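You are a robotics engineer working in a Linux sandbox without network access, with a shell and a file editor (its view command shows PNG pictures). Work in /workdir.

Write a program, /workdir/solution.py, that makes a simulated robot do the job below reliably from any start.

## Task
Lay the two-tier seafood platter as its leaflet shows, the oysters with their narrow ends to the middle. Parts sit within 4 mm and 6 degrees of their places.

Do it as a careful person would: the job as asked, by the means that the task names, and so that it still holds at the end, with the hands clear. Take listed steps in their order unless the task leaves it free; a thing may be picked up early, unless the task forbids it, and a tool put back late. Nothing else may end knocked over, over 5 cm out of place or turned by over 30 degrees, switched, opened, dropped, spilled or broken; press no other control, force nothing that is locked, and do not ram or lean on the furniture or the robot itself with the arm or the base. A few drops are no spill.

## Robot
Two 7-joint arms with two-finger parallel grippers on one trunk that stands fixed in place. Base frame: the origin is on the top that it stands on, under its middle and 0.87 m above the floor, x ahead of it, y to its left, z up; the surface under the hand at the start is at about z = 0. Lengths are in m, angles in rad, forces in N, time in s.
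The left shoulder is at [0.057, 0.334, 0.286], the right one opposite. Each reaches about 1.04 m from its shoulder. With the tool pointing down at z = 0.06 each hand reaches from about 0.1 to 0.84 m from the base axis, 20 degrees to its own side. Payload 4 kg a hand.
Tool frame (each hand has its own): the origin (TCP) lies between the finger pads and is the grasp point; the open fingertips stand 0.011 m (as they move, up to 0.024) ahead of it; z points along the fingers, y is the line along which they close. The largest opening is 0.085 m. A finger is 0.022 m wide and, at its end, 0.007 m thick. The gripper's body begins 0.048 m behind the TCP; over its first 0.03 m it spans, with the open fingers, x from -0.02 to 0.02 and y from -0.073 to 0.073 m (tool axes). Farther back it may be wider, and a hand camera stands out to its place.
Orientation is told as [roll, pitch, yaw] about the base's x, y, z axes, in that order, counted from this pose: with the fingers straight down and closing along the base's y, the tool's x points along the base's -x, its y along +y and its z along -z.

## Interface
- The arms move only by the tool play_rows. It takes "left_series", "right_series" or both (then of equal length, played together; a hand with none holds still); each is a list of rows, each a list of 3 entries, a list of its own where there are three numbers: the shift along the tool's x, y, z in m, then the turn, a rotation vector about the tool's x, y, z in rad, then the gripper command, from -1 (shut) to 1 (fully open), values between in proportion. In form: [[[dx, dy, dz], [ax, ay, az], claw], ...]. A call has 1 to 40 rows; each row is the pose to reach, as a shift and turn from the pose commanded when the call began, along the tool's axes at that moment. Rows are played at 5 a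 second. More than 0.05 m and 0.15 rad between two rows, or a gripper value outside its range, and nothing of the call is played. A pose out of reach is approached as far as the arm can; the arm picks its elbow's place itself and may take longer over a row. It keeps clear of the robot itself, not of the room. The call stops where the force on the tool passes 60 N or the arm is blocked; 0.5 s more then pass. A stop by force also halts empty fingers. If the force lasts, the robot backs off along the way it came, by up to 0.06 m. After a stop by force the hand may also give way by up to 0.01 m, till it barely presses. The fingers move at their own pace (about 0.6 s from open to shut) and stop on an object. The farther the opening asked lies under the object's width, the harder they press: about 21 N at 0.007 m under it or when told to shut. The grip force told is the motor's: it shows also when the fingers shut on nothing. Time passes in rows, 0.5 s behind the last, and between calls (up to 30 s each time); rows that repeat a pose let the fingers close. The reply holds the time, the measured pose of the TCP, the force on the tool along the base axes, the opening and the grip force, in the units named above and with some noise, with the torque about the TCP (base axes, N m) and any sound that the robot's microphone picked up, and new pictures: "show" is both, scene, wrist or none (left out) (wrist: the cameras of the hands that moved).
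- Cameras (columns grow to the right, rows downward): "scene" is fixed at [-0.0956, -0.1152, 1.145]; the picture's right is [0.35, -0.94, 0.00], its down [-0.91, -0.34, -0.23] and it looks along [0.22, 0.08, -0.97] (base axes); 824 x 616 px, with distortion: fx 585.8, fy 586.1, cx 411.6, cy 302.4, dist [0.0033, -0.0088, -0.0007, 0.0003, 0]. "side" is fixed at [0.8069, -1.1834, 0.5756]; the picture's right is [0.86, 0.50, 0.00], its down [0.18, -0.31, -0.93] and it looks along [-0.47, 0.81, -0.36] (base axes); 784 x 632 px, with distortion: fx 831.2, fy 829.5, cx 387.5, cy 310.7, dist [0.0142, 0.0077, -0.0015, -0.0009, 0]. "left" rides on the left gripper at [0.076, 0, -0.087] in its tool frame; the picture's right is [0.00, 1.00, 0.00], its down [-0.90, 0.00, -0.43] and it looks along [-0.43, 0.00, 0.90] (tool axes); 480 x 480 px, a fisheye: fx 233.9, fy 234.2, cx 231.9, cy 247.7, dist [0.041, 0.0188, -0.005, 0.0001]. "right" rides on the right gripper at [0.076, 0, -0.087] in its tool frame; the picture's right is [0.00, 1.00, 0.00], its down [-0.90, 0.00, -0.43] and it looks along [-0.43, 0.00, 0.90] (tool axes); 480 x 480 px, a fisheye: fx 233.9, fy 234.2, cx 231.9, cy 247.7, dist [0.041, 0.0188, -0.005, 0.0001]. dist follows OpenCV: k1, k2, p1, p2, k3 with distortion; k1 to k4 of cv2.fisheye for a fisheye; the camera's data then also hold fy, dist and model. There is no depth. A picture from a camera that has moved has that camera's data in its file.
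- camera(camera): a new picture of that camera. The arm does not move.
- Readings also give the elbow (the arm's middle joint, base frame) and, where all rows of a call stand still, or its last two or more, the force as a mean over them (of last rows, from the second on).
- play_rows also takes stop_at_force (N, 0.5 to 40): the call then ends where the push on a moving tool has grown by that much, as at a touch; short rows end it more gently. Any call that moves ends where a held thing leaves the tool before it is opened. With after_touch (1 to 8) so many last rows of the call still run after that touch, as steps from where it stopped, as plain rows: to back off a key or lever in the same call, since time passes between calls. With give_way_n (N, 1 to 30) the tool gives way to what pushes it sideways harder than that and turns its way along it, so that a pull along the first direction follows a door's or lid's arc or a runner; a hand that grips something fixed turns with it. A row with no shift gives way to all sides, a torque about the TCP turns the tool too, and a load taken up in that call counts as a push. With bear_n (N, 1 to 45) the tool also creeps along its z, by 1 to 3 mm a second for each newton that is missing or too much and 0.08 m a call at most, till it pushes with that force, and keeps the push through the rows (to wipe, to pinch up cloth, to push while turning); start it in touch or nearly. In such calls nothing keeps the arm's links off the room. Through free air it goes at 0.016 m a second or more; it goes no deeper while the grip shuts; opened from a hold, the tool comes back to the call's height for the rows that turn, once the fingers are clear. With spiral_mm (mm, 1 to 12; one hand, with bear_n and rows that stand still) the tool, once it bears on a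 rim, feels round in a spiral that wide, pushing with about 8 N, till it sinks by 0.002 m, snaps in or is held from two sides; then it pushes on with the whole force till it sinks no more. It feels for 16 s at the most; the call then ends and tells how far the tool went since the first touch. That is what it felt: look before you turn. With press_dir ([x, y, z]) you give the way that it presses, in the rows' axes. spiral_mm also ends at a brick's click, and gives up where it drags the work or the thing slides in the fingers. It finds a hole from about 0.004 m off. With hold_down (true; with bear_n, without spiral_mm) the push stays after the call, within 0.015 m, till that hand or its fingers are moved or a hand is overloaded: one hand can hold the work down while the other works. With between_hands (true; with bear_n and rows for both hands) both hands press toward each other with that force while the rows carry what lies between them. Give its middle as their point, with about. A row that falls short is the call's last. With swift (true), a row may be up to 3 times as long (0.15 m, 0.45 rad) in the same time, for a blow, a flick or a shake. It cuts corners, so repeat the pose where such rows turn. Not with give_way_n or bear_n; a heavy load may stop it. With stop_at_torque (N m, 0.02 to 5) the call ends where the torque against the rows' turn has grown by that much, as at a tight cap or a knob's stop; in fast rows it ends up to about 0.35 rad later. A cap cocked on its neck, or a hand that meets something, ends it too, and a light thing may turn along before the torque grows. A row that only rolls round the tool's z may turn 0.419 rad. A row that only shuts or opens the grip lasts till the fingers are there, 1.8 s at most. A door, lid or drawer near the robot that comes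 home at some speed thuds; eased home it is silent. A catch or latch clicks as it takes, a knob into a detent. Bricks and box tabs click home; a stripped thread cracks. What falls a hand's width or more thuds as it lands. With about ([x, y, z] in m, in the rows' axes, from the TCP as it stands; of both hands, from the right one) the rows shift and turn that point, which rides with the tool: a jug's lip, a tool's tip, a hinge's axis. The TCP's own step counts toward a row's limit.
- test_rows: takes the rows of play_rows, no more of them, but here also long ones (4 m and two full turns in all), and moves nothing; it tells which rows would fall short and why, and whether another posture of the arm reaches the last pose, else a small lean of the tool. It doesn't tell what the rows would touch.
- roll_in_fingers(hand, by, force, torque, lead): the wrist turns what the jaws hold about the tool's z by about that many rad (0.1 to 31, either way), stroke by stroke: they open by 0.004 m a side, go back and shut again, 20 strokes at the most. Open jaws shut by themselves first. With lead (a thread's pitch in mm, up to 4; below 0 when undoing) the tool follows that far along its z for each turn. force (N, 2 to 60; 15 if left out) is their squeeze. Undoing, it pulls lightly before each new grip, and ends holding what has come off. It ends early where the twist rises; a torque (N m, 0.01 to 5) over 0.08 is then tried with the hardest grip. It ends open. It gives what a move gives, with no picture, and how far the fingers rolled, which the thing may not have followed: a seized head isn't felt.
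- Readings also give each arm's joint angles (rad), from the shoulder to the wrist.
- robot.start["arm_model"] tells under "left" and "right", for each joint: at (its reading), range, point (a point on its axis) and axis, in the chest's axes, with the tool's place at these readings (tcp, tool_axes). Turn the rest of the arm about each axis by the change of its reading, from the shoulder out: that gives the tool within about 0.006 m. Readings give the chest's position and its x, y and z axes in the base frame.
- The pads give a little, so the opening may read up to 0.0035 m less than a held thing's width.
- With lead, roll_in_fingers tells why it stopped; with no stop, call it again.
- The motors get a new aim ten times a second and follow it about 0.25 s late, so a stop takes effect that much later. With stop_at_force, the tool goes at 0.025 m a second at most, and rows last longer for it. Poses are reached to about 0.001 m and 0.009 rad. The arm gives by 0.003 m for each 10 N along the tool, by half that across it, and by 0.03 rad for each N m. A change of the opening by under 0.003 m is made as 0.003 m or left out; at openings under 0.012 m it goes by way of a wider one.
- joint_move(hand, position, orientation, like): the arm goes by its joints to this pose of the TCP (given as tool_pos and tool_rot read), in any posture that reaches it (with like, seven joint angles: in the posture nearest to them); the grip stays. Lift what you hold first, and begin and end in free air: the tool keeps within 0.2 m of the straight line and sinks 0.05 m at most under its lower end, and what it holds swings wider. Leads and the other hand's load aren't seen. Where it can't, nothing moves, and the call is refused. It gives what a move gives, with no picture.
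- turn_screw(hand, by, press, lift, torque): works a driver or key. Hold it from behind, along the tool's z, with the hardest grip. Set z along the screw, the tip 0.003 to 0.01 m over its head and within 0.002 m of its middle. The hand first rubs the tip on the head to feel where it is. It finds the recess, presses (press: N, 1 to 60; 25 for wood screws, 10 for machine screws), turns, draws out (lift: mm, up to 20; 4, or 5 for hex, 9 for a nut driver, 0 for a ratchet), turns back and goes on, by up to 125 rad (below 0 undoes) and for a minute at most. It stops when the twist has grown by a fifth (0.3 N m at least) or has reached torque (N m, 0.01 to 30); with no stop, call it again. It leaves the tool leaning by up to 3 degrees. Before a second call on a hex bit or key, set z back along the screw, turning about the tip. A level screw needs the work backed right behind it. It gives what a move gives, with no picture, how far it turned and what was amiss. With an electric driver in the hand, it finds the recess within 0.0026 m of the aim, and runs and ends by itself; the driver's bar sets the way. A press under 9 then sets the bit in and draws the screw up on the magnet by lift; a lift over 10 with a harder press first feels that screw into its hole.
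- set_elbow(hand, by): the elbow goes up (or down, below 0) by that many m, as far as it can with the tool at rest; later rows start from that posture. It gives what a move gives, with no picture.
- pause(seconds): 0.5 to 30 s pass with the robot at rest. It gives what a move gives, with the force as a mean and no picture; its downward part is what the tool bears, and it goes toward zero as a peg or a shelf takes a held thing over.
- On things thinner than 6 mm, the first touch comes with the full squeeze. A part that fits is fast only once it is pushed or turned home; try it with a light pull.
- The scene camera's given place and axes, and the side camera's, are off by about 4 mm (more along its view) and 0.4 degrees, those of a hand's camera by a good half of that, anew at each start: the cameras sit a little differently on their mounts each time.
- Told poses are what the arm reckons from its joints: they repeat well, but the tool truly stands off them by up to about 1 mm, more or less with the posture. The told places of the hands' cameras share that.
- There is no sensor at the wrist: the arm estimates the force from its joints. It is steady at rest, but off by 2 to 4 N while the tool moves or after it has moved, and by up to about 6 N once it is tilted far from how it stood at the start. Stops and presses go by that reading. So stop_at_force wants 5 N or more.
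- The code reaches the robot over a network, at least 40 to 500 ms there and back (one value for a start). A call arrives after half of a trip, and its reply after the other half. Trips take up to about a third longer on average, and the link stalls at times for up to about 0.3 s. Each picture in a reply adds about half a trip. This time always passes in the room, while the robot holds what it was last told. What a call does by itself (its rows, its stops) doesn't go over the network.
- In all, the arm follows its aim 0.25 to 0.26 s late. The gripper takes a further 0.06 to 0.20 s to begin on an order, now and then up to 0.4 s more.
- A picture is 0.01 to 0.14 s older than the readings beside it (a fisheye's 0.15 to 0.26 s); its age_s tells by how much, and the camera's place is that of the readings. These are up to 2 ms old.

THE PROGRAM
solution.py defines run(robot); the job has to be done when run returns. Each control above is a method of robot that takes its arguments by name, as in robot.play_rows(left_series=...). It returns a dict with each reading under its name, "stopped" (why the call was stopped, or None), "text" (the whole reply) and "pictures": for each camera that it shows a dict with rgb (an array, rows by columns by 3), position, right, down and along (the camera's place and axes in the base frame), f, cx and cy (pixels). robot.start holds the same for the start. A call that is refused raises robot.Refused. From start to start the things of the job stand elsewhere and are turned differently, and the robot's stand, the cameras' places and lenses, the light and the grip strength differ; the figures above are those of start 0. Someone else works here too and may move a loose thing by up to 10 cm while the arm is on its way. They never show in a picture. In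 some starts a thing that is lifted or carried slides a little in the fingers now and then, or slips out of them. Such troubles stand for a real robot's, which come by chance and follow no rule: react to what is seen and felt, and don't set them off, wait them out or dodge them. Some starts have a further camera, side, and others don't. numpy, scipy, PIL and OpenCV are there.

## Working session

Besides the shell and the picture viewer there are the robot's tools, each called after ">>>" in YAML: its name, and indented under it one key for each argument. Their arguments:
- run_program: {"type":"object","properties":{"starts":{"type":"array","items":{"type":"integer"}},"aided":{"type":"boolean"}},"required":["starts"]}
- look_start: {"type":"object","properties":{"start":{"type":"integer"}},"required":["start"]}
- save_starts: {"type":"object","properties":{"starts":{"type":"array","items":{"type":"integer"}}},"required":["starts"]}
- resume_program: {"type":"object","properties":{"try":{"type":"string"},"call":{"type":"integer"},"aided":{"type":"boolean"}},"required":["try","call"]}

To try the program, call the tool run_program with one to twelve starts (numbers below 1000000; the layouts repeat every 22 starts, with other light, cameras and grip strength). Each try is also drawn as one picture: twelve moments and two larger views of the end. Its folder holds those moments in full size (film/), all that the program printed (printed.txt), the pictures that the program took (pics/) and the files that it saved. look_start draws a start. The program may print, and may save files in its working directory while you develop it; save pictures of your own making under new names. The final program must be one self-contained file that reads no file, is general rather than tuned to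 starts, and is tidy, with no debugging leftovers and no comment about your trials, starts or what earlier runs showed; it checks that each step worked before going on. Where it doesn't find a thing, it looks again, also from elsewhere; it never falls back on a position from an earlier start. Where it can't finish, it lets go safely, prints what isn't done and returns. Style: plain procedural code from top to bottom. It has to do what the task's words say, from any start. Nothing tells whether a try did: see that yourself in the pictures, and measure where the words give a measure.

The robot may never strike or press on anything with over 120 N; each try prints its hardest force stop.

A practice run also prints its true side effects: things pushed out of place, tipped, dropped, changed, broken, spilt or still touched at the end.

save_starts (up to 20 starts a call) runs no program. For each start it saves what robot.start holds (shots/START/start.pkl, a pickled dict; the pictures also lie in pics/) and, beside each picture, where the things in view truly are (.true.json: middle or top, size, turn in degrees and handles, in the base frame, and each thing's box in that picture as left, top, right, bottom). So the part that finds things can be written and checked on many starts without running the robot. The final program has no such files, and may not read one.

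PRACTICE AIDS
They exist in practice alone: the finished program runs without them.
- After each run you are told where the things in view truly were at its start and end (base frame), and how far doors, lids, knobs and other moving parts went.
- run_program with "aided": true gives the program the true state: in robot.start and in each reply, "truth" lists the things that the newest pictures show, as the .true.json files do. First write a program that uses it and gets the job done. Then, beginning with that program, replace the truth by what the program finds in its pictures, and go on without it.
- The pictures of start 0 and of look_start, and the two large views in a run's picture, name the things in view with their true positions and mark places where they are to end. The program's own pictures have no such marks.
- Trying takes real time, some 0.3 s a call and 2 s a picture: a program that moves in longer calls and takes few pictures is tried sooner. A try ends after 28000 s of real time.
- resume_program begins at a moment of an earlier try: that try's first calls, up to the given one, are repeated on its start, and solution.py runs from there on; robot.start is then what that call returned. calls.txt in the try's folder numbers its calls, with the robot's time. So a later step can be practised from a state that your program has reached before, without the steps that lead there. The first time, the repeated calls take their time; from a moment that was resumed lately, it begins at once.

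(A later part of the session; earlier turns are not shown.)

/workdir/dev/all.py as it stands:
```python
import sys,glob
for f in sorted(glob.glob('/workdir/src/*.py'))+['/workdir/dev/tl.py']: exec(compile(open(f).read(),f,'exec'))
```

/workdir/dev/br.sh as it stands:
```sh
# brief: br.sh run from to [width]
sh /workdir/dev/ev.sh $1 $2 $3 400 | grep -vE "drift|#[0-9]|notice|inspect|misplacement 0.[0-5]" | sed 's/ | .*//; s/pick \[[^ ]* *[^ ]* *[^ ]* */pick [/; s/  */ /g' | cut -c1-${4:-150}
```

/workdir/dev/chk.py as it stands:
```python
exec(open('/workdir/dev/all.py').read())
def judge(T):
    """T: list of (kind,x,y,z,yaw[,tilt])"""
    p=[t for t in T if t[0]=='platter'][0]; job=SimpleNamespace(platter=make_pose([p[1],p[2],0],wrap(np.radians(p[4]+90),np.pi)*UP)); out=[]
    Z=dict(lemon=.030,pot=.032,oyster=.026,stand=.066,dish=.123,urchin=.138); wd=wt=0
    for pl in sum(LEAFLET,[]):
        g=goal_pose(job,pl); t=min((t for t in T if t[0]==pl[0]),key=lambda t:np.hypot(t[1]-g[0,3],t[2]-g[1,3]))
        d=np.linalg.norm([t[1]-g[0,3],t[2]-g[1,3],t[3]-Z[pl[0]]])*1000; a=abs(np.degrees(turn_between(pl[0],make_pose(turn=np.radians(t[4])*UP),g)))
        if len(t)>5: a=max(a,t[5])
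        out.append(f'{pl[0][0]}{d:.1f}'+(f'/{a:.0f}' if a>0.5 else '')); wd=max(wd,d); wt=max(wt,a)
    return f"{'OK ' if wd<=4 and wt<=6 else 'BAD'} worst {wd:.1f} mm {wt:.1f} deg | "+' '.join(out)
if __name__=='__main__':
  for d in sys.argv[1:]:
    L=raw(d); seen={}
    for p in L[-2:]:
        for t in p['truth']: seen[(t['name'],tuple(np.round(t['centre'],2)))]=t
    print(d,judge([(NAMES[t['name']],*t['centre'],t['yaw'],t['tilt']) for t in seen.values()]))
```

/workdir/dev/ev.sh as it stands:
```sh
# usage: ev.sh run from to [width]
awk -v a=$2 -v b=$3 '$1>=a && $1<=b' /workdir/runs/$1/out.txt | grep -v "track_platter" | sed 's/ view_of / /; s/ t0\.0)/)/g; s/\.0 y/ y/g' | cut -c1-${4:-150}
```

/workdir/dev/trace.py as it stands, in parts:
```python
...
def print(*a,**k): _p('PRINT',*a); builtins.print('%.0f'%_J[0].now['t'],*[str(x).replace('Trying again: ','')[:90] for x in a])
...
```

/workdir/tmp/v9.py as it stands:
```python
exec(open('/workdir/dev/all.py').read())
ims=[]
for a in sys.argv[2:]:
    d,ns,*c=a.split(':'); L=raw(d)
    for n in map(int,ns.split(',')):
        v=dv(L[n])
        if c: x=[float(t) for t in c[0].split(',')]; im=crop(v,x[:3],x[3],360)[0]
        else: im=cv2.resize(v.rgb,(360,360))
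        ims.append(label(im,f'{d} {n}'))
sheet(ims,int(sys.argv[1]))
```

>>> run_program:
  starts: [19,20,21,28,30,34,35,37]

```text
start 19: the program ran to its end; ended at 939 s after 379 calls; force stops 0; side effects: none; picture: runs/014_start19/film.png
truly, at the start (base frame, m): ice platter middle [0.379, -0.042, 0.017], turned -89.0 degrees; ring stand middle [0.084, -0.19, 0.05], turned 138.0 degrees; ice dish middle [0.418, -0.333, 0.017], turned -107.0 degrees; sauce pot middle [0.179, -0.312, 0.016], turned -67.0 degrees; oyster middle [0.309, 0.38, 0.014], turned 1.0 degrees; oyster middle [0.31, 0.308, 0.014], turned 6.0 degrees; oyster middle [0.311, 0.236, 0.014], turned -4.0 degrees; lemon half middle [0.267, -0.303, 0.014], turned -2.0 degrees; sauce pot middle [0.474, -0.484, 0.016], turned -43.0 degrees; oyster middle [0.413, 0.381, 0.014], turned 1.0 degrees; oyster middle [0.414, 0.309, 0.014], turned 6.0 degrees; oyster middle [0.415, 0.237, 0.014], turned -4.0 degrees; lemon half middle [0.192, -0.418, 0.014], turned -39.0 degrees; sea urchin middle [0.506, 0.383, 0.018], turned -89.0 degrees; sea urchin middle [0.507, 0.311, 0.018], turned -89.0 degrees; sea urchin middle [0.508, 0.239, 0.018], turned -89.0 degrees
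truly, at the end (base frame, m): ice platter middle [0.379, -0.042, 0.017], turned -89.0 degrees; ring stand middle [0.379, -0.042, 0.066], turned -179.0 degrees; ice dish middle [0.38, -0.041, 0.123], turned -108.0 degrees; sauce pot middle [0.38, -0.153, 0.032], turned -96.0 degrees; oyster middle [0.272, -0.009, 0.026], turned 163.0 degrees; oyster middle [0.488, -0.075, 0.026], turned -17.0 degrees; oyster middle [0.487, -0.005, 0.026], turned 19.0 degrees; lemon half middle [0.315, -0.132, 0.03], turned -17.0 degrees; sauce pot middle [0.377, 0.07, 0.032], turned -42.0 degrees; oyster middle [0.272, -0.078, 0.026], turned -161.0 degrees; oyster middle [0.445, -0.131, 0.026], turned -53.0 degrees; oyster middle [0.311, 0.048, 0.026], turned 127.0 degrees; lemon half middle [0.442, 0.049, 0.03], turned 55.0 degrees; sea urchin middle [0.4, -0.005, 0.138], turned -90.0 degrees; sea urchin middle [0.337, -0.042, 0.138], turned -18.0 degrees; sea urchin middle [0.402, -0.077, 0.138], turned -162.0 degrees
162 the lemon is no longer there
939 The platter is laid.

start 20: the program ran to its end; ended at 1099 s after 461 calls; force stops 0; side effects: none; picture: runs/014_start20/film.png
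truly, at the start (base frame, m): ice platter middle [0.366, 0.061, 0.017], turned -90.0 degrees; ring stand middle [0.282, -0.171, 0.05], turned -88.0 degrees; ice dish middle [0.455, -0.208, 0.017], turned -84.0 degrees; sauce pot middle [0.168, -0.209, 0.016], turned -78.0 degrees; oyster middle [0.29, 0.432, 0.014], turned 3.0 degrees; oyster middle [0.294, 0.36, 0.014], turned 8.0 degrees; oyster middle [0.298, 0.288, 0.014], turned -2.0 degrees; lemon half middle [0.391, -0.349, 0.014], turned 12.0 degrees; sauce pot middle [0.238, -0.273, 0.016], turned 1.0 degrees; oyster middle [0.394, 0.438, 0.014], turned 3.0 degrees; oyster middle [0.398, 0.366, 0.014], turned 8.0 degrees; oyster middle [0.402, 0.294, 0.014], turned -2.0 degrees; lemon half middle [0.313, -0.328, 0.014], turned -12.0 degrees; sea urchin middle [0.486, 0.443, 0.018], turned -87.0 degrees; sea urchin middle [0.49, 0.371, 0.018], turned -87.0 degrees; sea urchin middle [0.494, 0.3, 0.018], turned -87.0 degrees
truly, at the end (base frame, m): ice platter middle [0.366, 0.061, 0.017], turned -90.0 degrees; ring stand middle [0.366, 0.062, 0.066], turned -90.0 degrees; ice dish middle [0.367, 0.061, 0.123], turned -85.0 degrees; sauce pot middle [0.367, 0.173, 0.032], turned -64.0 degrees; oyster middle [0.259, 0.027, 0.026], turned -162.0 degrees; oyster middle [0.473, 0.026, 0.026], turned -18.0 degrees; oyster middle [0.26, 0.096, 0.026], turned 162.0 degrees; lemon half middle [0.301, -0.029, 0.03], turned 12.0 degrees; sauce pot middle [0.366, -0.051, 0.032], turned 16.0 degrees; oyster middle [0.301, 0.152, 0.026], turned 126.0 degrees; oyster middle [0.474, 0.096, 0.026], turned 18.0 degrees; oyster middle [0.432, -0.03, 0.026], turned -54.0 degrees; lemon half middle [0.433, 0.151, 0.03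], turned 33.0 degrees; sea urchin middle [0.387, 0.024, 0.138], turned -91.0 degrees; sea urchin middle [0.325, 0.061, 0.138], turned -92.0 degrees; sea urchin middle [0.387, 0.097, 0.138], turned -19.0 degrees
484 the oyster is not in its place yet
1099 The platter is laid.

start 21: the program ran to its end; ended at 902 s after 371 calls; force stops 0; side effects: none; picture: runs/014_start21/film.png
truly, at the start (base frame, m): ice platter middle [0.37, -0.037, 0.017], turned -89.0 degrees; ring stand middle [0.437, -0.474, 0.05], turned -90.0 degrees; ice dish middle [0.377, -0.311, 0.017], turned -9.0 degrees; sauce pot middle [0.212, -0.363, 0.016], turned 97.0 degrees; oyster middle [0.208, 0.372, 0.014], turned -4.0 degrees; oyster middle [0.204, 0.301, 0.014], turned 1.0 degrees; oyster middle [0.199, 0.229, 0.014], turned -9.0 degrees; lemon half middle [0.135, -0.445, 0.014], turned -97.0 degrees; sauce pot middle [0.521, -0.361, 0.016], turned 72.0 degrees; oyster middle [0.312, 0.366, 0.014], turned -4.0 degrees; oyster middle [0.308, 0.294, 0.014], turned 1.0 degrees; oyster middle [0.303, 0.222, 0.014], turned -9.0 degrees; lemon half middle [0.304, -0.478, 0.014], turned -166.0 degrees; sea urchin middle [0.404, 0.36, 0.018], turned -94.0 degrees; sea urchin middle [0.4, 0.288, 0.018], turned -94.0 degrees; sea urchin middle [0.396, 0.217, 0.018], turned -94.0 degrees
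truly, at the end (base frame, m): ice platter middle [0.37, -0.037, 0.017], turned -89.0 degrees; ring stand middle [0.37, -0.038, 0.066], turned -89.0 degrees; ice dish middle [0.37, -0.038, 0.123], turned -7.0 degrees; sauce pot middle [0.373, -0.149, 0.032], turned 98.0 degrees; oyster middle [0.264, -0.075, 0.026], turned -161.0 degrees; oyster middle [0.478, -0.07, 0.026], turned -17.0 degrees; oyster middle [0.476, 0.0, 0.026], turned 19.0 degrees; lemon half middle [0.306, -0.13, 0.03], turned -111.0 degrees; sauce pot middle [0.367, 0.074, 0.032], turned 104.0 degrees; oyster middle [0.438, -0.126, 0.026], turned -52.0 degrees; oyster middle [0.262, -0.005, 0.026], turned 164.0 degrees; oyster middle [0.301, 0.052, 0.026], turned 128.0 degrees; lemon half middle [0.434, 0.055, 0.03], turned -135.0 degrees; sea urchin middle [0.391, -0.001, 0.138], turned -90.0 degrees; sea urchin middle [0.329, -0.039, 0.138], turned -162.0 degrees; sea urchin middle [0.391, -0.074, 0.138], turned -89.0 degrees
902 The platter is laid.

start 28: the program ran to its end; ended at 947 s after 375 calls; force stops 0; side effects: none; picture: runs/014_start28/film.png
truly, at the start (base frame, m): ice platter middle [0.368, 0.044, 0.017], turned -89.0 degrees; ring stand middle [0.267, -0.246, 0.05], turned -100.0 degrees; ice dish middle [0.462, -0.238, 0.017], turned -90.0 degrees; sauce pot middle [0.116, -0.151, 0.016], turned 80.0 degrees; oyster middle [0.27, 0.431, 0.014], turned -4.0 degrees; oyster middle [0.265, 0.36, 0.014], turned 1.0 degrees; oyster middle [0.26, 0.288, 0.014], turned -9.0 degrees; lemon half middle [0.12, 0.009, 0.014], turned -124.0 degrees; sauce pot middle [0.512, -0.393, 0.016], turned -47.0 degrees; oyster middle [0.374, 0.424, 0.014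], turned -4.0 degrees; oyster middle [0.369, 0.352, 0.014], turned 1.0 degrees; oyster middle [0.364, 0.281, 0.014], turned -9.0 degrees; lemon half middle [0.183, -0.376, 0.014], turned -6.0 degrees; sea urchin middle [0.466, 0.418, 0.018], turned -94.0 degrees; sea urchin middle [0.461, 0.346, 0.018], turned -94.0 degrees; sea urchin middle [0.456, 0.274, 0.018], turned -94.0 degrees
truly, at the end (base frame, m): ice platter middle [0.368, 0.044, 0.017], turned -89.0 degrees; ring stand middle [0.367, 0.045, 0.066], turned -88.0 degrees; ice dish middle [0.368, 0.044, 0.123], turned -92.0 degrees; sauce pot middle [0.365, 0.156, 0.032], turned 82.0 degrees; oyster middle [0.26, 0.007, 0.026], turned -161.0 degrees; oyster middle [0.435, -0.046, 0.026], turned -53.0 degrees; oyster middle [0.476, 0.012, 0.026], turned -18.0 degrees; lemon half middle [0.431, 0.136, 0.03], turned 161.0 degrees; sauce pot middle [0.371, -0.067, 0.032], turned -46.0 degrees; oyster middle [0.3, 0.133, 0.026], turned 127.0 degrees; oyster middle [0.473, 0.082, 0.026], turned 19.0 degrees; oyster middle [0.26, 0.077, 0.026], turned 163.0 degrees; lemon half middle [0.305, -0.047, 0.03], turned -50.0 degrees; sea urchin middle [0.391, 0.008, 0.138], turned -88.0 degrees; sea urchin middle [0.389, 0.081, 0.138], turned -90.0 degrees; sea urchin middle [0.326, 0.042, 0.138], turned -161.0 degrees
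947 The platter is laid.

start 30: the program ran to its end; ended at 873 s after 357 calls; force stops 0; side effects: none; picture: runs/014_start30/film.png
truly, at the start (base frame, m): ice platter middle [0.337, 0.054, 0.017], turned -93.0 degrees; ring stand middle [0.275, -0.2, 0.05], turned -90.0 degrees; ice dish middle [0.443, -0.252, 0.017], turned -109.0 degrees; sauce pot middle [0.559, -0.398, 0.016], turned -79.0 degrees; oyster middle [0.297, 0.432, 0.014], turned 1.0 degrees; oyster middle [0.298, 0.36, 0.014], turned 6.0 degrees; oyster middle [0.3, 0.288, 0.014], turned -4.0 degrees; lemon half middle [0.339, -0.443, 0.014], turned -35.0 degrees; sauce pot middle [0.061, -0.167, 0.016], turned -129.0 degrees; oyster middle [0.401, 0.434, 0.014], turned 1.0 degrees; oyster middle [0.402, 0.362, 0.014], turned 6.0 degrees; oyster middle [0.404, 0.29, 0.014], turned -4.0 degrees; lemon half middle [0.177, -0.365, 0.014], turned -150.0 degrees; sea urchin middle [0.493, 0.436, 0.018], turned -89.0 degrees; sea urchin middle [0.495, 0.364, 0.018], turned -89.0 degrees; sea urchin middle [0.497, 0.293, 0.018], turned -89.0 degrees
truly, at the end (base frame, m): ice platter middle [0.337, 0.054, 0.017], turned -93.0 degrees; ring stand middle [0.337, 0.054, 0.066], turned -94.0 degrees; ice dish middle [0.337, 0.055, 0.123], turned -112.0 degrees; sauce pot middle [0.344, 0.166, 0.032], turned -52.0 degrees; oyster middle [0.232, 0.095, 0.026], turned 159.0 degrees; oyster middle [0.442, 0.013, 0.026], turned -21.0 degrees; oyster middle [0.447, 0.083, 0.026], turned 15.0 degrees; lemon half middle [0.267, -0.032, 0.03], turned -38.0 degrees; sauce pot middle [0.331, -0.057, 0.032], turned 153.0 degrees; oyster middle [0.229, 0.025, 0.026], turned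 -166.0 degrees; oyster middle [0.276, 0.149, 0.026], turned 123.0 degrees; oyster middle [0.398, -0.04, 0.026], turned -57.0 degrees; lemon half middle [0.409, 0.141, 0.03], turned -138.0 degrees; sea urchin middle [0.36, 0.091, 0.138], turned -94.0 degrees; sea urchin middle [0.295, 0.057, 0.138], turned -22.0 degrees; sea urchin middle [0.356, 0.017, 0.138], turned -95.0 degrees
873 The platter is laid.

start 34: the program ran to its end; ended at 1189 s after 451 calls; force stops 0; side effects: none; picture: runs/014_start34/film.png
truly, at the start (base frame, m): ice platter middle [0.374, -0.154, 0.017], turned -95.0 degrees; ring stand middle [0.268, -0.4, 0.05], turned -94.0 degrees; ice dish middle [0.496, -0.457, 0.017], turned -69.0 degrees; sauce pot middle [0.14, -0.583, 0.016], turned -100.0 degrees; oyster middle [0.248, 0.271, 0.014], turned 0.0 degrees; oyster middle [0.249, 0.199, 0.014], turned 5.0 degrees; oyster middle [0.249, 0.127, 0.014], turned -5.0 degrees; lemon half middle [0.225, -0.506, 0.014], turned -93.0 degrees; sauce pot middle [0.304, -0.606, 0.016], turned 91.0 degrees; oyster middle [0.352, 0.272, 0.014], turned 0.0 degrees; oyster middle [0.353, 0.2, 0.014], turned 5.0 degrees; oyster middle [0.353, 0.128, 0.014], turned -5.0 degrees; lemon half middle [0.166, -0.432, 0.014], turned -80.0 degrees; sea urchin middle [0.445, 0.273, 0.018], turned -90.0 degrees; sea urchin middle [0.445, 0.201, 0.018], turned -90.0 degrees; sea urchin middle [0.446, 0.129, 0.018], turned -90.0 degrees
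truly, at the end (base frame, m): ice platter middle [0.374, -0.154, 0.017], turned -95.0 degrees; ring stand middle [0.374, -0.154, 0.066], turned -96.0 degrees; ice dish middle [0.374, -0.154, 0.123], turned -69.0 degrees; sauce pot middle [0.385, -0.042, 0.032], turned -106.0 degrees; oyster middle [0.271, -0.109, 0.026], turned 156.0 degrees; oyster middle [0.484, -0.129, 0.026], turned 12.0 degrees; oyster middle [0.477, -0.199, 0.026], turned -23.0 degrees; lemon half middle [0.447, -0.07, 0.03], turned 6.0 degrees; sauce pot middle [0.363, -0.266, 0.032], turned 101.0 degrees; oyster middle [0.317, -0.058, 0.026], turned 121.0 degrees; oyster middle [0.431, -0.251, 0.026], turned -59.0 degrees; oyster middle [0.265, -0.179, 0.026], turned -167.0 degrees; lemon half middle [0.3, -0.237, 0.03], turned -52.0 degrees; sea urchin middle [0.332, -0.151, 0.138], turned -22.0 degrees; sea urchin middle [0.397, -0.12, 0.138], turned -96.0 degrees; sea urchin middle [0.391, -0.193, 0.138], turned -24.0 degrees
305 the lemon is not in its place yet
1189 The platter is laid.

start 35: the program ran to its end; ended at 1085 s after 361 calls; force stops 0; side effects: none; picture: runs/014_start35/film.png
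truly, at the start (base frame, m): ice platter middle [0.386, 0.057, 0.017], turned -91.0 degrees; ring stand middle [0.308, -0.192, 0.05], turned -116.0 degrees; ice dish middle [0.529, -0.235, 0.017], turned -87.0 degrees; sauce pot middle [0.346, -0.362, 0.016], turned 42.0 degrees; oyster middle [0.223, 0.473, 0.014], turned 1.0 degrees; oyster middle [0.224, 0.401, 0.014], turned 6.0 degrees; oyster middle [0.225, 0.329, 0.014], turned -4.0 degrees; lemon half middle [0.172, -0.342, 0.014], turned -87.0 degrees; sauce pot middle [0.093, -0.085, 0.016], turned -23.0 degrees; oyster middle [0.327, 0.475, 0.014], turned 1.0 degrees; oyster middle [0.328, 0.403, 0.014], turned 6.0 degrees; oyster middle [0.329, 0.331, 0.014], turned -4.0 degrees; lemon half middle [0.145, -0.236, 0.014], turned 155.0 degrees; sea urchin middle [0.419, 0.476, 0.018], turned -89.0 degrees; sea urchin middle [0.421, 0.404, 0.018], turned -89.0 degrees; sea urchin middle [0.422, 0.332, 0.018], turned -89.0 degrees
truly, at the end (base frame, m): ice platter middle [0.386, 0.057, 0.017], turned -91.0 degrees; ring stand middle [0.308, -0.192, 0.05], turned -116.0 degrees; ice dish middle [0.529, -0.235, 0.017], turned -87.0 degrees; sauce pot middle [0.387, 0.169, 0.032], turned 41.0 degrees; oyster middle [0.278, 0.024, 0.026], turned -163.0 degrees; oyster middle [0.493, 0.021, 0.026], turned -19.0 degrees; oyster middle [0.451, -0.035, 0.026], turned -55.0 degrees; lemon half middle [0.32, -0.032, 0.03], turned -150.0 degrees; sauce pot middle [0.383, -0.055, 0.032], turned -54.0 degrees; oyster middle [0.327, 0.475, 0.014], turned 1.0 degrees; oyster middle [0.408, 0.367, 0.023], turned -9.0 degrees; oyster middle [0.28, 0.093, 0.026], turned 161.0 degrees; lemon half middle [0.452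, 0.146, 0.03], turned 110.0 degrees; sea urchin middle [0.419, 0.476, 0.018], turned -89.0 degrees; sea urchin middle [0.42, 0.406, 0.018], turned -89.0 degrees; sea urchin middle [0.422, 0.332, 0.018], turned -89.0 degrees
402 the oyster is no longer there
651 stopped in row 8 (left hand): the held thing left the tool; the commanded pose is now the 
767 the oyster is not where it was
1077 Stopping: not found: oyster
1085 Not laid: oyster, oyster, stand, dish, urchin, urchin, urchin

start 37: the program ran to its end; ended at 1026 s after 364 calls; force stops 0; side effects: none; picture: runs/014_start37/film.png
truly, at the start (base frame, m): ice platter middle [0.333, -0.049, 0.017], turned -90.0 degrees; ring stand middle [0.298, -0.294, 0.05], turned -97.0 degrees; ice dish middle [0.466, -0.332, 0.017], turned -78.0 degrees; sauce pot middle [0.376, -0.505, 0.016], turned -92.0 degrees; oyster middle [0.264, 0.389, 0.014], turned -4.0 degrees; oyster middle [0.259, 0.317, 0.014], turned 1.0 degrees; oyster middle [0.254, 0.246, 0.014], turned -9.0 degrees; lemon half middle [0.244, -0.417, 0.014], turned 15.0 degrees; sauce pot middle [0.134, -0.488, 0.016], turned 49.0 degrees; oyster middle [0.368, 0.382, 0.014], turned -4.0 degrees; oyster middle [0.363, 0.311, 0.014], turned 1.0 degrees; oyster middle [0.358, 0.239, 0.014], turned -9.0 degrees; lemon half middle [0.044, -0.157, 0.014], turned 112.0 degrees; sea urchin middle [0.46, 0.376, 0.018], turned -94.0 degrees; sea urchin middle [0.455, 0.304, 0.018], turned -94.0 degrees; sea urchin middle [0.451, 0.233, 0.018], turned -94.0 degrees
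truly, at the end (base frame, m): ice platter middle [0.333, -0.049, 0.017], turned -90.0 degrees; ring stand middle [0.333, -0.049, 0.066], turned -90.0 degrees; ice dish middle [0.334, -0.049, 0.123], turned -75.0 degrees; sauce pot middle [0.333, -0.16, 0.032], turned -92.0 degrees; oyster middle [0.227, -0.085, 0.026], turned -162.0 degrees; oyster middle [0.441, -0.084, 0.026], turned -18.0 degrees; oyster middle [0.226, -0.016, 0.026], turned 162.0 degrees; lemon half middle [0.268, -0.139, 0.03], turned 30.0 degrees; sauce pot middle [0.333, 0.063, 0.032], turned -161.0 degrees; oyster middle [0.267, 0.041, 0.026], turned 127.0 degrees; oyster middle [0.44, -0.014, 0.026], turned 18.0 degrees; oyster middle [0.4, -0.14, 0.026], turned -54.0 degrees; lemon half middle [0.399, 0.042, 0.03], turned 83.0 degrees; sea urchin middle [0.356, -0.086, 0.138], turned -90.0 degrees; sea urchin middle [0.294, -0.05, 0.138], turned -19.0 degrees; sea urchin middle [0.356, -0.013, 0.138], turned -90.0 degrees
1026 The platter is laid.
```

```bash
cd /workdir && cat > dev/end.py <<'E'
exec(open('/workdir/dev/chk.py').read().split("if __name__")[0])
ORDER='platter stand dish pot oyster oyster oyster lemon pot oyster oyster oyster lemon urchin urchin urchin'.split()
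Z=dict(platter=17,lemon=30,pot=32,oyster=26,stand=66,dish=123,urchin=138)
for line in sys.stdin:
    if not line.strip(): continue
    name,rest=line.split(':'); T=[]
    for k,e in zip(ORDER,rest.split(';'),strict=True):
        v=[float(x) for x in e.split()]+[0]; T.append((k,v[0]/1e3,v[1]/1e3,Z[k]/1e3,v[2]))
    print(name,judge(T))
E
python3 dev/end.py <<'E'
19: 379 -42 -89;379 -42 -179;380 -41;380 -153;272 -9 163;488 -75 -17;487 -5 19;315 -132;377 70;272 -78 -161;445 -131 -53;311 48 127;442 49;400 -5 -90;337 -42 -18;402 -77 -162
28: 368 44 -89;367 45 -88;368 44;365 156;260 7 -161;435 -46 -53;476 12 -18;431 136;371 -67;300 133 127;473 82 19;260 77 163;305 -47;391 8 -88;389 81 -90;326 42 -161
37: 333 -49 -90;333 -49 -90;334 -49;333 -160;227 -85 -162;441 -84 -18;226 -16 162;268 -139;333 63;267 41 127;440 -14 18;400 -140 -54;399 42;356 -86 -90;294 -50 -19;356 -13 -90
E
sh dev/br.sh 014_start35 380 800 170
```

```text
19 OK  worst 2.2 mm 1.0 deg | l1.4 l1.8 p0.0 p1.4 o2.2 o0.8 o0.3 o1.2 o1.5 o1.9 s0.0 d1.4 u0.7/1 u0.7/1 u1.7/1
28 OK  worst 2.2 mm 1.0 deg | l1.3 l1.4 p1.0 p1.4 o1.8 o0.7 o0.9 o2.2 o0.7 o1.2/1 s1.4/1 d0.0 u0.7/1 u1.3 u1.4/1
37 OK  worst 3.2 mm 1.0 deg | l0.4 l1.0 p0.0 p1.0 o0.6 o0.6/1 o1.7 o1.5 o1.2 o1.5 s0.0 d1.0 u2.0 u3.2/1 u2.1
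 388.4 approach oyster (223.8,400.7,4 y5.5) left pick [0.095 0.367 0. ] place [ 0.271 0.021 0.05 -2.841 0.367 0. ] cost 2.5
 402.4 PRINT Trying again: the oyster is no longer there
 466.8 examine True oyster (236.3,340.7,4 y8.6) 
 472.5 approach oyster (236.3,340.7,4 y8.6) left pick [0.15 0.367 0. ] place [ 0.499 0.018 0.05 -0.328 0.367 0. ] cost 2.1
 496.8 pose_in_hand shift [-0.1 0.1 -0.1] turn [-0.1 -0. 0.2] score [0.944]
 503.9 lower 0.0 [-1.8, -1.0, 1.2]
 503.9 set_down *oyster:0.94(490.7,20.5,60.8 y-18.9 t0.5) *oyster:0.94(492.1,20.8,16 y-19.0)
 508.4 move_part *oyster:0.97(492.0,20.7,16 y-18.8)
 527.7 approach oyster (222.3,472.9,4 y1.0) left pick [0.018 0.262 0. ] place [ 0.272 0.022 0.049 -2.841 0.262 0. ] cost 1.6
 553.0 pose_in_hand shift [0.1 0.2 0. ] turn [ 0.1 -0. -0.2] score [0.834]
 563.6 lower 0.0 [0.1, -0.4, 0.3]
 563.6 set_down *oyster:0.83(279.0,23.0,113 y-162.4 t0.2) *oyster:0.92(278.3,23.5,16 y-163.2)
 568.0 move_part *oyster:0.93(278.4,24.2,16 y-163.5)
 577.7 approach oyster (327.6,329.7,4 y-2.6) left pick [3.097 0. 0. ] place [ 0.274 0.095 0.047 -0.328 0. 0. ] cost 1.7
 604.9 pose_in_hand shift [ 0.1 -0.3 0. ] turn [ 0. -0. -0.3] score [0.939]
 612.0 lower -0.1 [-0.3, -0.9, 0.5]
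 612.0 set_down *oyster:0.94(279.2,92.1,61.5 y161.5 t0.3) *oyster:0.96(280.3,93.2,16 y161.4)
 616.4 move_part *oyster:0.92(279.4,93.0,16 y161.4)
 626.0 approach oyster (327.0,402.3,4 y6.0) left pick [0.035 -3.037 0. 0. ] place [ 0.498 0.092 0.047 -2.841 0. 0. ] cost 2.0
 647.6 glide stopped in row 8 (left hand): the held thing left the tool; the commanded pose is now the measured one
 647.6 holding False 0.0432 0.1
 651.4 PRINT Trying again: stopped in row 8 (left hand): the held thing left the tool; the commanded pose is now the measured one
 705.8 examine False oyster (433.5,286.0,4 y11.9) 
 767.4 PRINT Trying again: the oyster is not where it was
```

View /workdir/runs/014_start35/film.png

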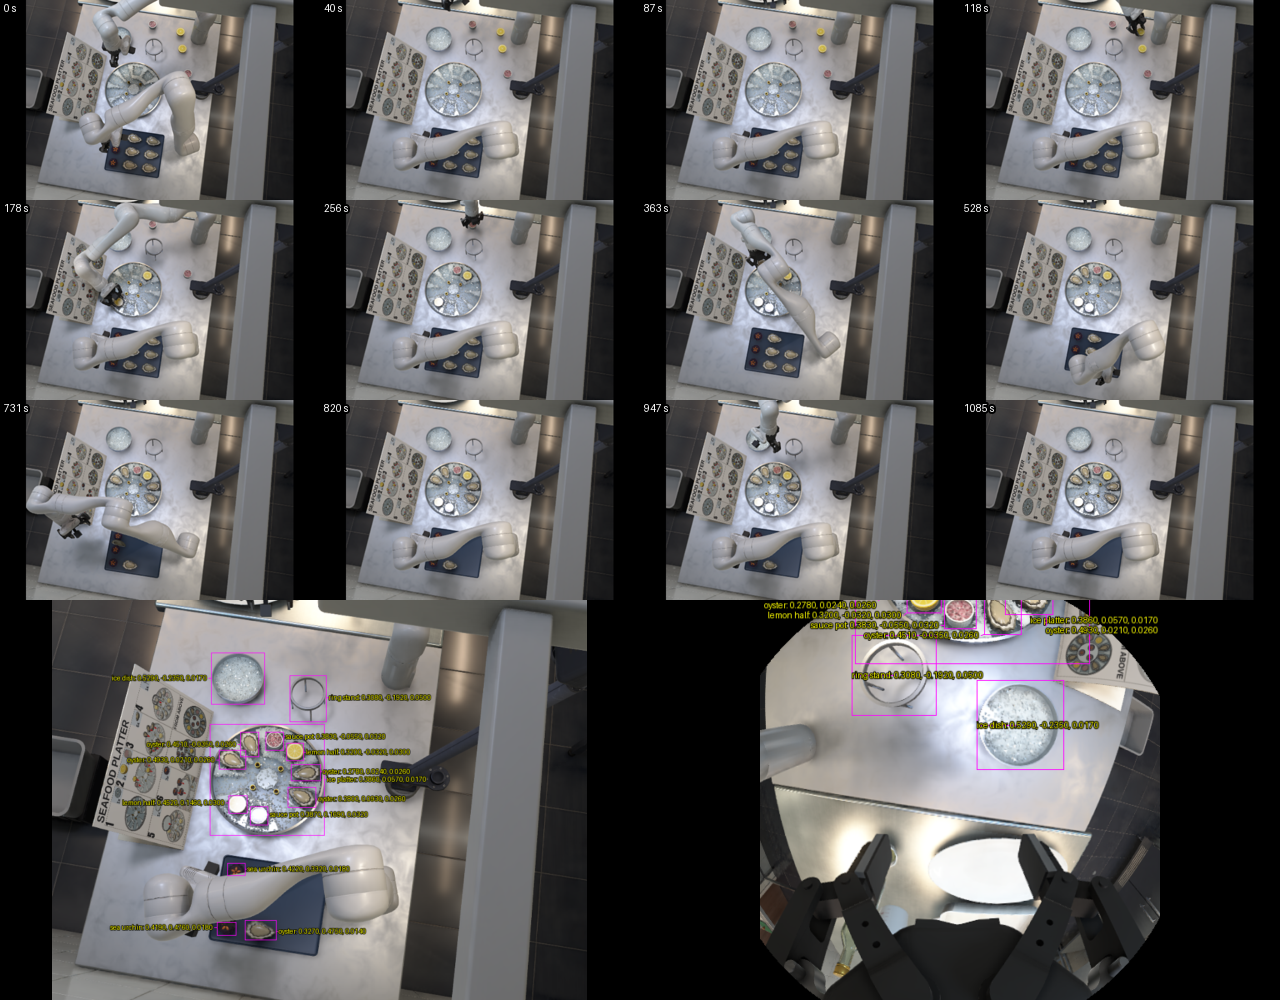

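```bash
cd /workdir && sh dev/ev.sh 014_start35 640 770 260 | grep -v drift
```

```text
 642.7 #75 left take_hold
 647.6 glide stopped in row 8 (left hand): the held thing left the tool; the commanded pose is now the measured one
 647.6 holding False 0.0432 0.1
 651.4 PRINT Trying again: stopped in row 8 (left hand): the held thing left the tool; the commanded pose is now the measured one
 664.8 #76 right inspect
 664.8 inspect *pot:1.00(386.8,168.4,16 y-0.8) *pot:0.92(383.1,-55.0,16 y-0.8) *oyster:0.81(278.5,23.8,16 y-162.9) *lemon:0.83(452.0,146.2,16 y-0.8) *lemon:0.85(319.9,-32.1,16 y-0.8) *oyster:0.77(492.3,20.9,16 y-18.7) *oyster:0.83(450.4,-35.0,16 y-55.3) *oyste
 672.6 #77 left examine
 682.7 #78 left examine
 691.1 #79 left examine
 695.0 #80 left examine
 699.7 #81 left examine
 705.8 #82 left examine
 705.8 examine False oyster (433.5,286.0,4 y11.9)  | *oyster:0.07(430.0,279.8,4 y3.9) *oyster:0.04(432.4,293.5,4 y28.3 t0.0 *oyster:0.02(429.0,288.2,4 y17.5 t0.0 *oyster:0.04(428.7,283.9,4 y12.5 t0.0 *oyster:0.04(435.1,290.7,4 y23.8 t0.0 *oyster:0.06(433.2,278
 711.4 #83 left survey
 711.4 notice oyster:0.78(326.1,474.0,4 y1.2) ~1oyster:0.79(326.7,475.6,0 y0.6 t1.0) oyster:0.53(280.1,93.2,16 y160.9) urchin:1.02(419.1,475.3,4 y-16.5) urchin:1.00(420.0,405.4,4 y-15.2) urchin:0.91(421.4,331.6,4 y-15.0)
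 720.6 #84 left survey
 720.6 notice oyster:0.72(450.7,-34.9,16 y-56.2) ~1oyster:0.76(450.5,-40.0,8.5 y-56.1 t4.9) oyster:0.61(326.1,472.9,4 y0.9) ~1oyster:0.62(325.6,476.2,1.1 y-0.2 t1.9) oyster:0.75(280.5,92.8,16 y160.9) ~1oyster:0.76(280.5,91.9,14.8 y161.5 t3.3) oyster:0.74(492.3
 732.7 #85 left survey
 732.7 notice oyster:0.78(326.6,473.4,4 y0.9) ~1oyster:0.78(328.5,471.9,6.9 y-0.2 t2.5) oyster:0.50(281.0,93.6,16 y161.8) urchin:1.00(419.0,474.9,4 y-16.6) urchin:1.00(419.9,405.0,4 y-14.8) urchin:0.98(421.2,331.2,4 y-15.7)
 740.9 #86 left survey
 740.9 notice oyster:0.74(326.6,473.1,4 y0.7) ~1oyster:0.74(326.7,473.3,3.8 y-0.2 t1.2) oyster:0.59(279.3,24.7,16 y-162.4) ~1oyster:0.60(271.6,17.1,6.8 y-163.5 t2.5) oyster:0.63(281.1,93.2,16 y162.2) ~1oyster:0.64(275.5,89.0,9.5 y160.9 t3.1) urchin:1.02(419.1,
 750.6 #87 left survey
 750.6 notice oyster:0.62(326.1,473.4,4 y1.4) ~1oyster:0.63(325.9,481.5,-3.1 y0.4 t3.1) oyster:0.85(278.1,24.3,16 y-163.3) oyster:0.74(280.0,93.2,16 y160.7) ~1oyster:0.75(279.3,91.9,14 y160.7 t3.3) urchin:0.99(419.2,475.4,4 y-17.1) urchin:1.01(419.9,405.2,4 y-
 767.4 #88 left survey
 767.4 notice oyster:0.72(326.5,474.9,4 y0.7) ~1oyster:0.72(327.3,474.5,4.6 y0.3 t2.3) oyster:0.50(280.1,93.2,16 y161.7) oyster:0.50(277.9,24.2,16 y-162.0) oyster:0.54(450.4,-34.2,16 y-56.4) oyster:0.51(492.5,21.3,16 y-20.0) urchin:1.00(419.3,476.3,4 y-16.1) u
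 767.4 PRINT Trying again: the oyster is not where it was
```

```bash
cd /workdir && python3 tmp/v9.py 4 014_start35:77,78,79,80,81,82,83,85:0.408,0.367,0.023,60
```

```text
(no output)
```

View /workdir/tmp/a.png

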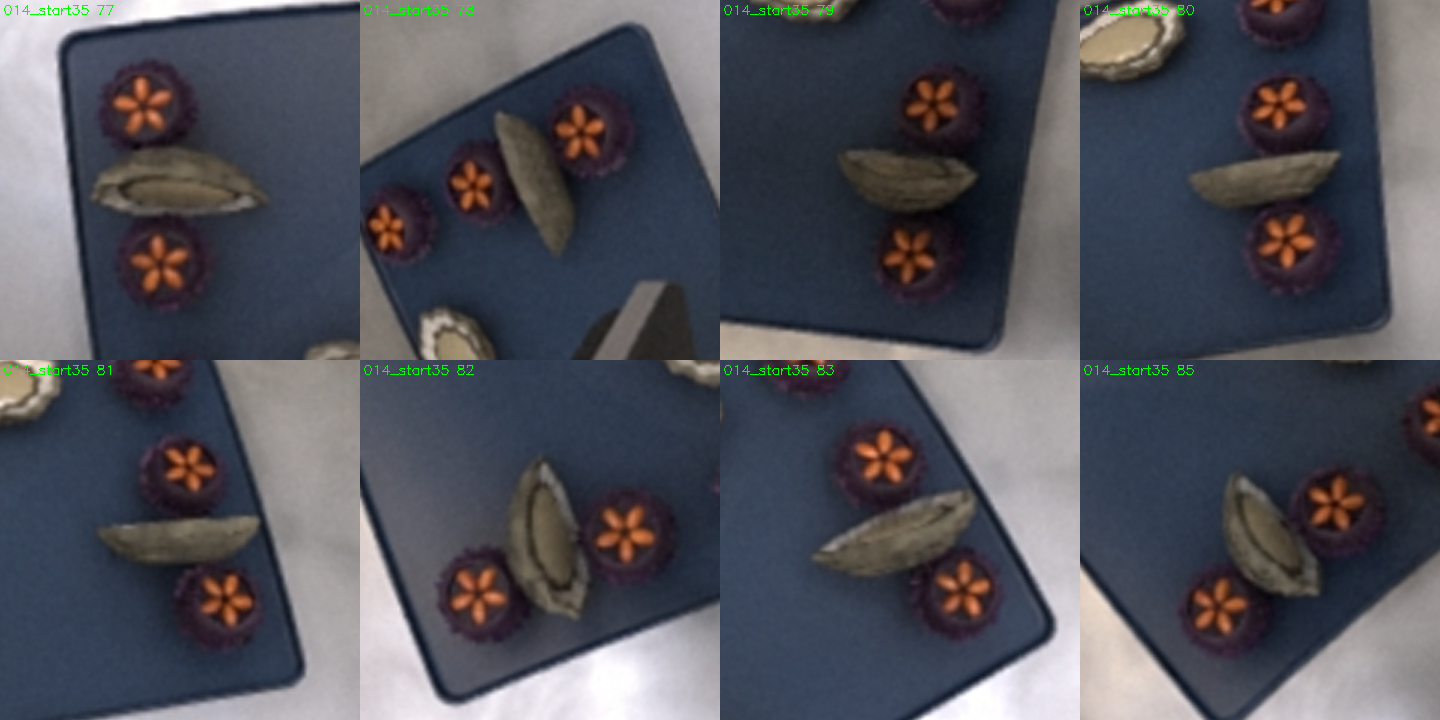

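```bash
cd /workdir && for r in runs/009_* runs/01[0124]_*; do [ -f $r/out.txt ] && awk -v r=$r '/ approach /{k=$3; n++} /PRINT/ && /left the tool|slipped/{print r, $1, k, n}' $r/out.txt; done; echo; sh dev/br.sh 014_start20 420 560 170; echo; sh dev/br.sh 014_start34 230 400 170; echo; sh dev/ev.sh 014_start37 790 1030 200 | grep -E "drift|set_down|move_part|inspect \*|approach"
```

```text
runs/010_start11 659.7 oyster 9
runs/010_start11 1215.1 oyster 21
runs/012_start4 553.9 oyster 10
runs/014_start35 651.4 oyster 10

 425.7 lower 0.2 [2.6, -1.0, 3.0]
 425.7 set_down *oyster:0.92(260.1,96.9,61.8 y161.7 t0.1) *oyster:0.96(259.8,96.2,16 y161.8)
 430.1 move_part *oyster:0.96(260.3,96.0,16 y161.7)
 439.9 approach oyster (288.9,432.3,4 y3.7) left pick [0.064 0.14 0. ] place [ 0.254 0.025 0.048 -2.833 0.14 0. ] cost 1.5
 465.2 pose_in_hand shift [-0.1 0.1 -0. ] turn [-0.1 -0. 0.3] score [0.926]
 471.7 lower 56.8 [1.9, -0.9, -1.1]
 474.2 pose_in_hand shift [ 0. -0.1 0. ] turn [-0. -0. 0.3] score [0.432]
 480.0 lower -11.7 [2.0, -1.7, 1.0]
 480.0 set_down *oyster:0.93(261.6,27.5,114.3 y-162.2 t0.2) *oyster:0.44(249.4,19.8,16 y-148.7) *oyster:0.43(249.7,19.7,27.4 y-149.0) *oyster:0.40(259.5,27.3,16 y-162.3)
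 484.3 move_part *oyster:0.94(258.4,28.9,16 y179.0)
 484.3 misplacement 3.12 ('oyster', 198, 0.112) (258.4,28.9,16 y179.0)
 484.3 PRINT Trying again: the oyster is not in its place yet
 537.4 examine True lemon (301.6,-28.3,16 y4.1) 
 559.5 examine True oyster (258.6,29.0,16 y178.9) 
 559.5 misplacement 3.14 ('oyster', 198, 0.112) (258.6,29.0,16 y178.9)

 230.6 examine True lemon (165.4,-431.5,0 y-2.4) 
 252.4 examine True dish (495.2,-454.9,0 y7.3) 
 265.1 approach lemon (165.4,-431.5,0 y-2.4) right pick [0.036 -1.875 0.576 0. ] place [ 0.3 -0.244 0.052 -1.405 0.576 0. ] cost 1.6
 289.4 pose_in_hand shift [-0.2 -0.2 -0.1] turn [ 0. -0. 0.] score [0.537]
 300.0 lower -0.2 [1.5, 1.7, 2.2]
 300.0 set_down *lemon:0.54(299.5,-237.2,113.8 y24.2 t0.3) *lemon:0.64(298.1,-237.5,16 y-5.5)
 304.7 move_part *lemon:0.71(296.9,-237.4,16 y24.2)
 304.7 PRINT Trying again: the lemon is not in its place yet
 334.9 examine True lemon (297.1,-237.2,16 y22.0) 
 342.3 approach lemon (297.1,-237.2,16 y22.0) right pick [0.051 -2.235 -0.14 -0. ] place [ 0.3 -0.237 0.051 -2.191 -0.14 0. ] cost 0.6
 363.1 pose_in_hand shift [-0.1 0. 0. ] turn [-0. 0. -0.] score [0.778]
 369.4 lower -0.1 [-0.8, -1.2, 1.6]
 369.4 set_down *lemon:0.78(299.4,-237.8,50.6 y24.4 t0.5) *lemon:0.81(298.5,-237.5,16 y-5.5)
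 374.1 move_part *lemon:0.91(299.1,-237.5,16 y23.8)
 384.2 approach lemon (224.7,-505.9,0 y0.0) right pick [0.035 -1.571 0.14 0. ] place [ 0.449 -0.07 0.051 0.165 0.14 0. ] cost 0.6

 790.3 set_down -
 794.8 #90 right move_part
 794.8 move_part *dish:0.64(333.7,-48.9,106 y0.9)
 808.6 look drift [ 0.047 -0.868]
 817.3 look drift [1.815 0.503]
 822.9 look drift [ 1.671 -0.218]
 830.7 look drift [0.773 0.695]
 830.7 inspect *pot:0.03(325.0,64.3,16 y0.5) *dish:0.73(332.8,-49.4,106 y0.5) *pot:0.63(331.3,-160.4,16 y0.5) *oyster:0.57(226.8,-85.7,16 y-160.5) *lemon:0.21(397.6,41.9,16 y0.5) *oyster:0.79(438.6,-8
 837.4 approach urchin (455.3,304.1,4 y-20.8) left pick [0.455 0.304 0.032 1.836 0.    0.   ] place [ 0.291 -0.05   0.152  3.15   0.     0.   ] cost 0.3
 864.0 #98 left set_down
 864.0 look drift [ 1.86  -0.152]
 870.5 #99 left set_down
 870.5 look drift [1.977 0.066]
 870.5 set_down *urchin:0.89(288.5,-49.4,154 y54.8 t0.1) *urchin:0.89(291.4,-50.2,124 y-89.3)
 875.7 #100 left move_part
 875.7 look drift [ 1.698 -0.057]
 875.7 move_part *urchin:0.99(292.0,-50.4,124 y54.0)
 888.7 approach urchin (450.5,232.4,4 y-21.1) left pick [0.45  0.232 0.032 0.889 0.    0.   ] place [ 0.354 -0.013  0.152  0.951  0.     0.   ] cost 0.5
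 914.4 #104 left set_down
 914.4 look drift [1.904 0.044]
 922.1 #105 left set_down
 922.1 look drift [1.449 0.001]
 922.1 set_down *urchin:0.95(351.6,-12.0,166.6 y-17.3 t0.3) *urchin:0.96(354.5,-12.4,124 y-89.5)
 927.4 #106 left move_part
 927.4 look drift [1.614 0.138]
 927.4 move_part *urchin:0.98(354.2,-12.7,124 y-17.4)
 940.1 approach urchin (459.9,376.9,4 y-20.9) left pick [ 0.46   0.377  0.032 -1.306  0.     0.   ] place [ 0.354 -0.086  0.152 -1.248  0.     0.   ] cost 0.6
 966.6 #110 left set_down
 966.6 look drift [ 1.695 -0.098]
 973.9 #111 left set_down
 973.9 look drift [1.49  0.431]
 973.9 set_down *urchin:0.91(353.4,-85.5,163.8 y-17.2 t0.2) *urchin:0.89(354.4,-86.0,124 y-89.1)
 979.0 #112 left move_part
 979.0 look drift [ 1.879 -0.174]
 979.0 move_part *urchin:0.98(354.0,-85.6,124 y-17.3)
 999.5 look drift [ 0.685 -0.359]
1008.3 look drift [1.56  0.529]
1013.8 look drift [ 1.36  -0.035]
1022.2 look drift [0.429 0.262]
1022.2 inspect *pot:0.27(321.9,53.1,16 y0.5) *urchin:0.99(292.4,-51.1,124 y-89.1) *urchin:0.98(354.1,-13.3,124 y-89.1) *dish:0.78(332.9,-49.6,106 y0.5) *pot:0.62(331.6,-160.6,16 y0.5) *oyster:0.56(227
```

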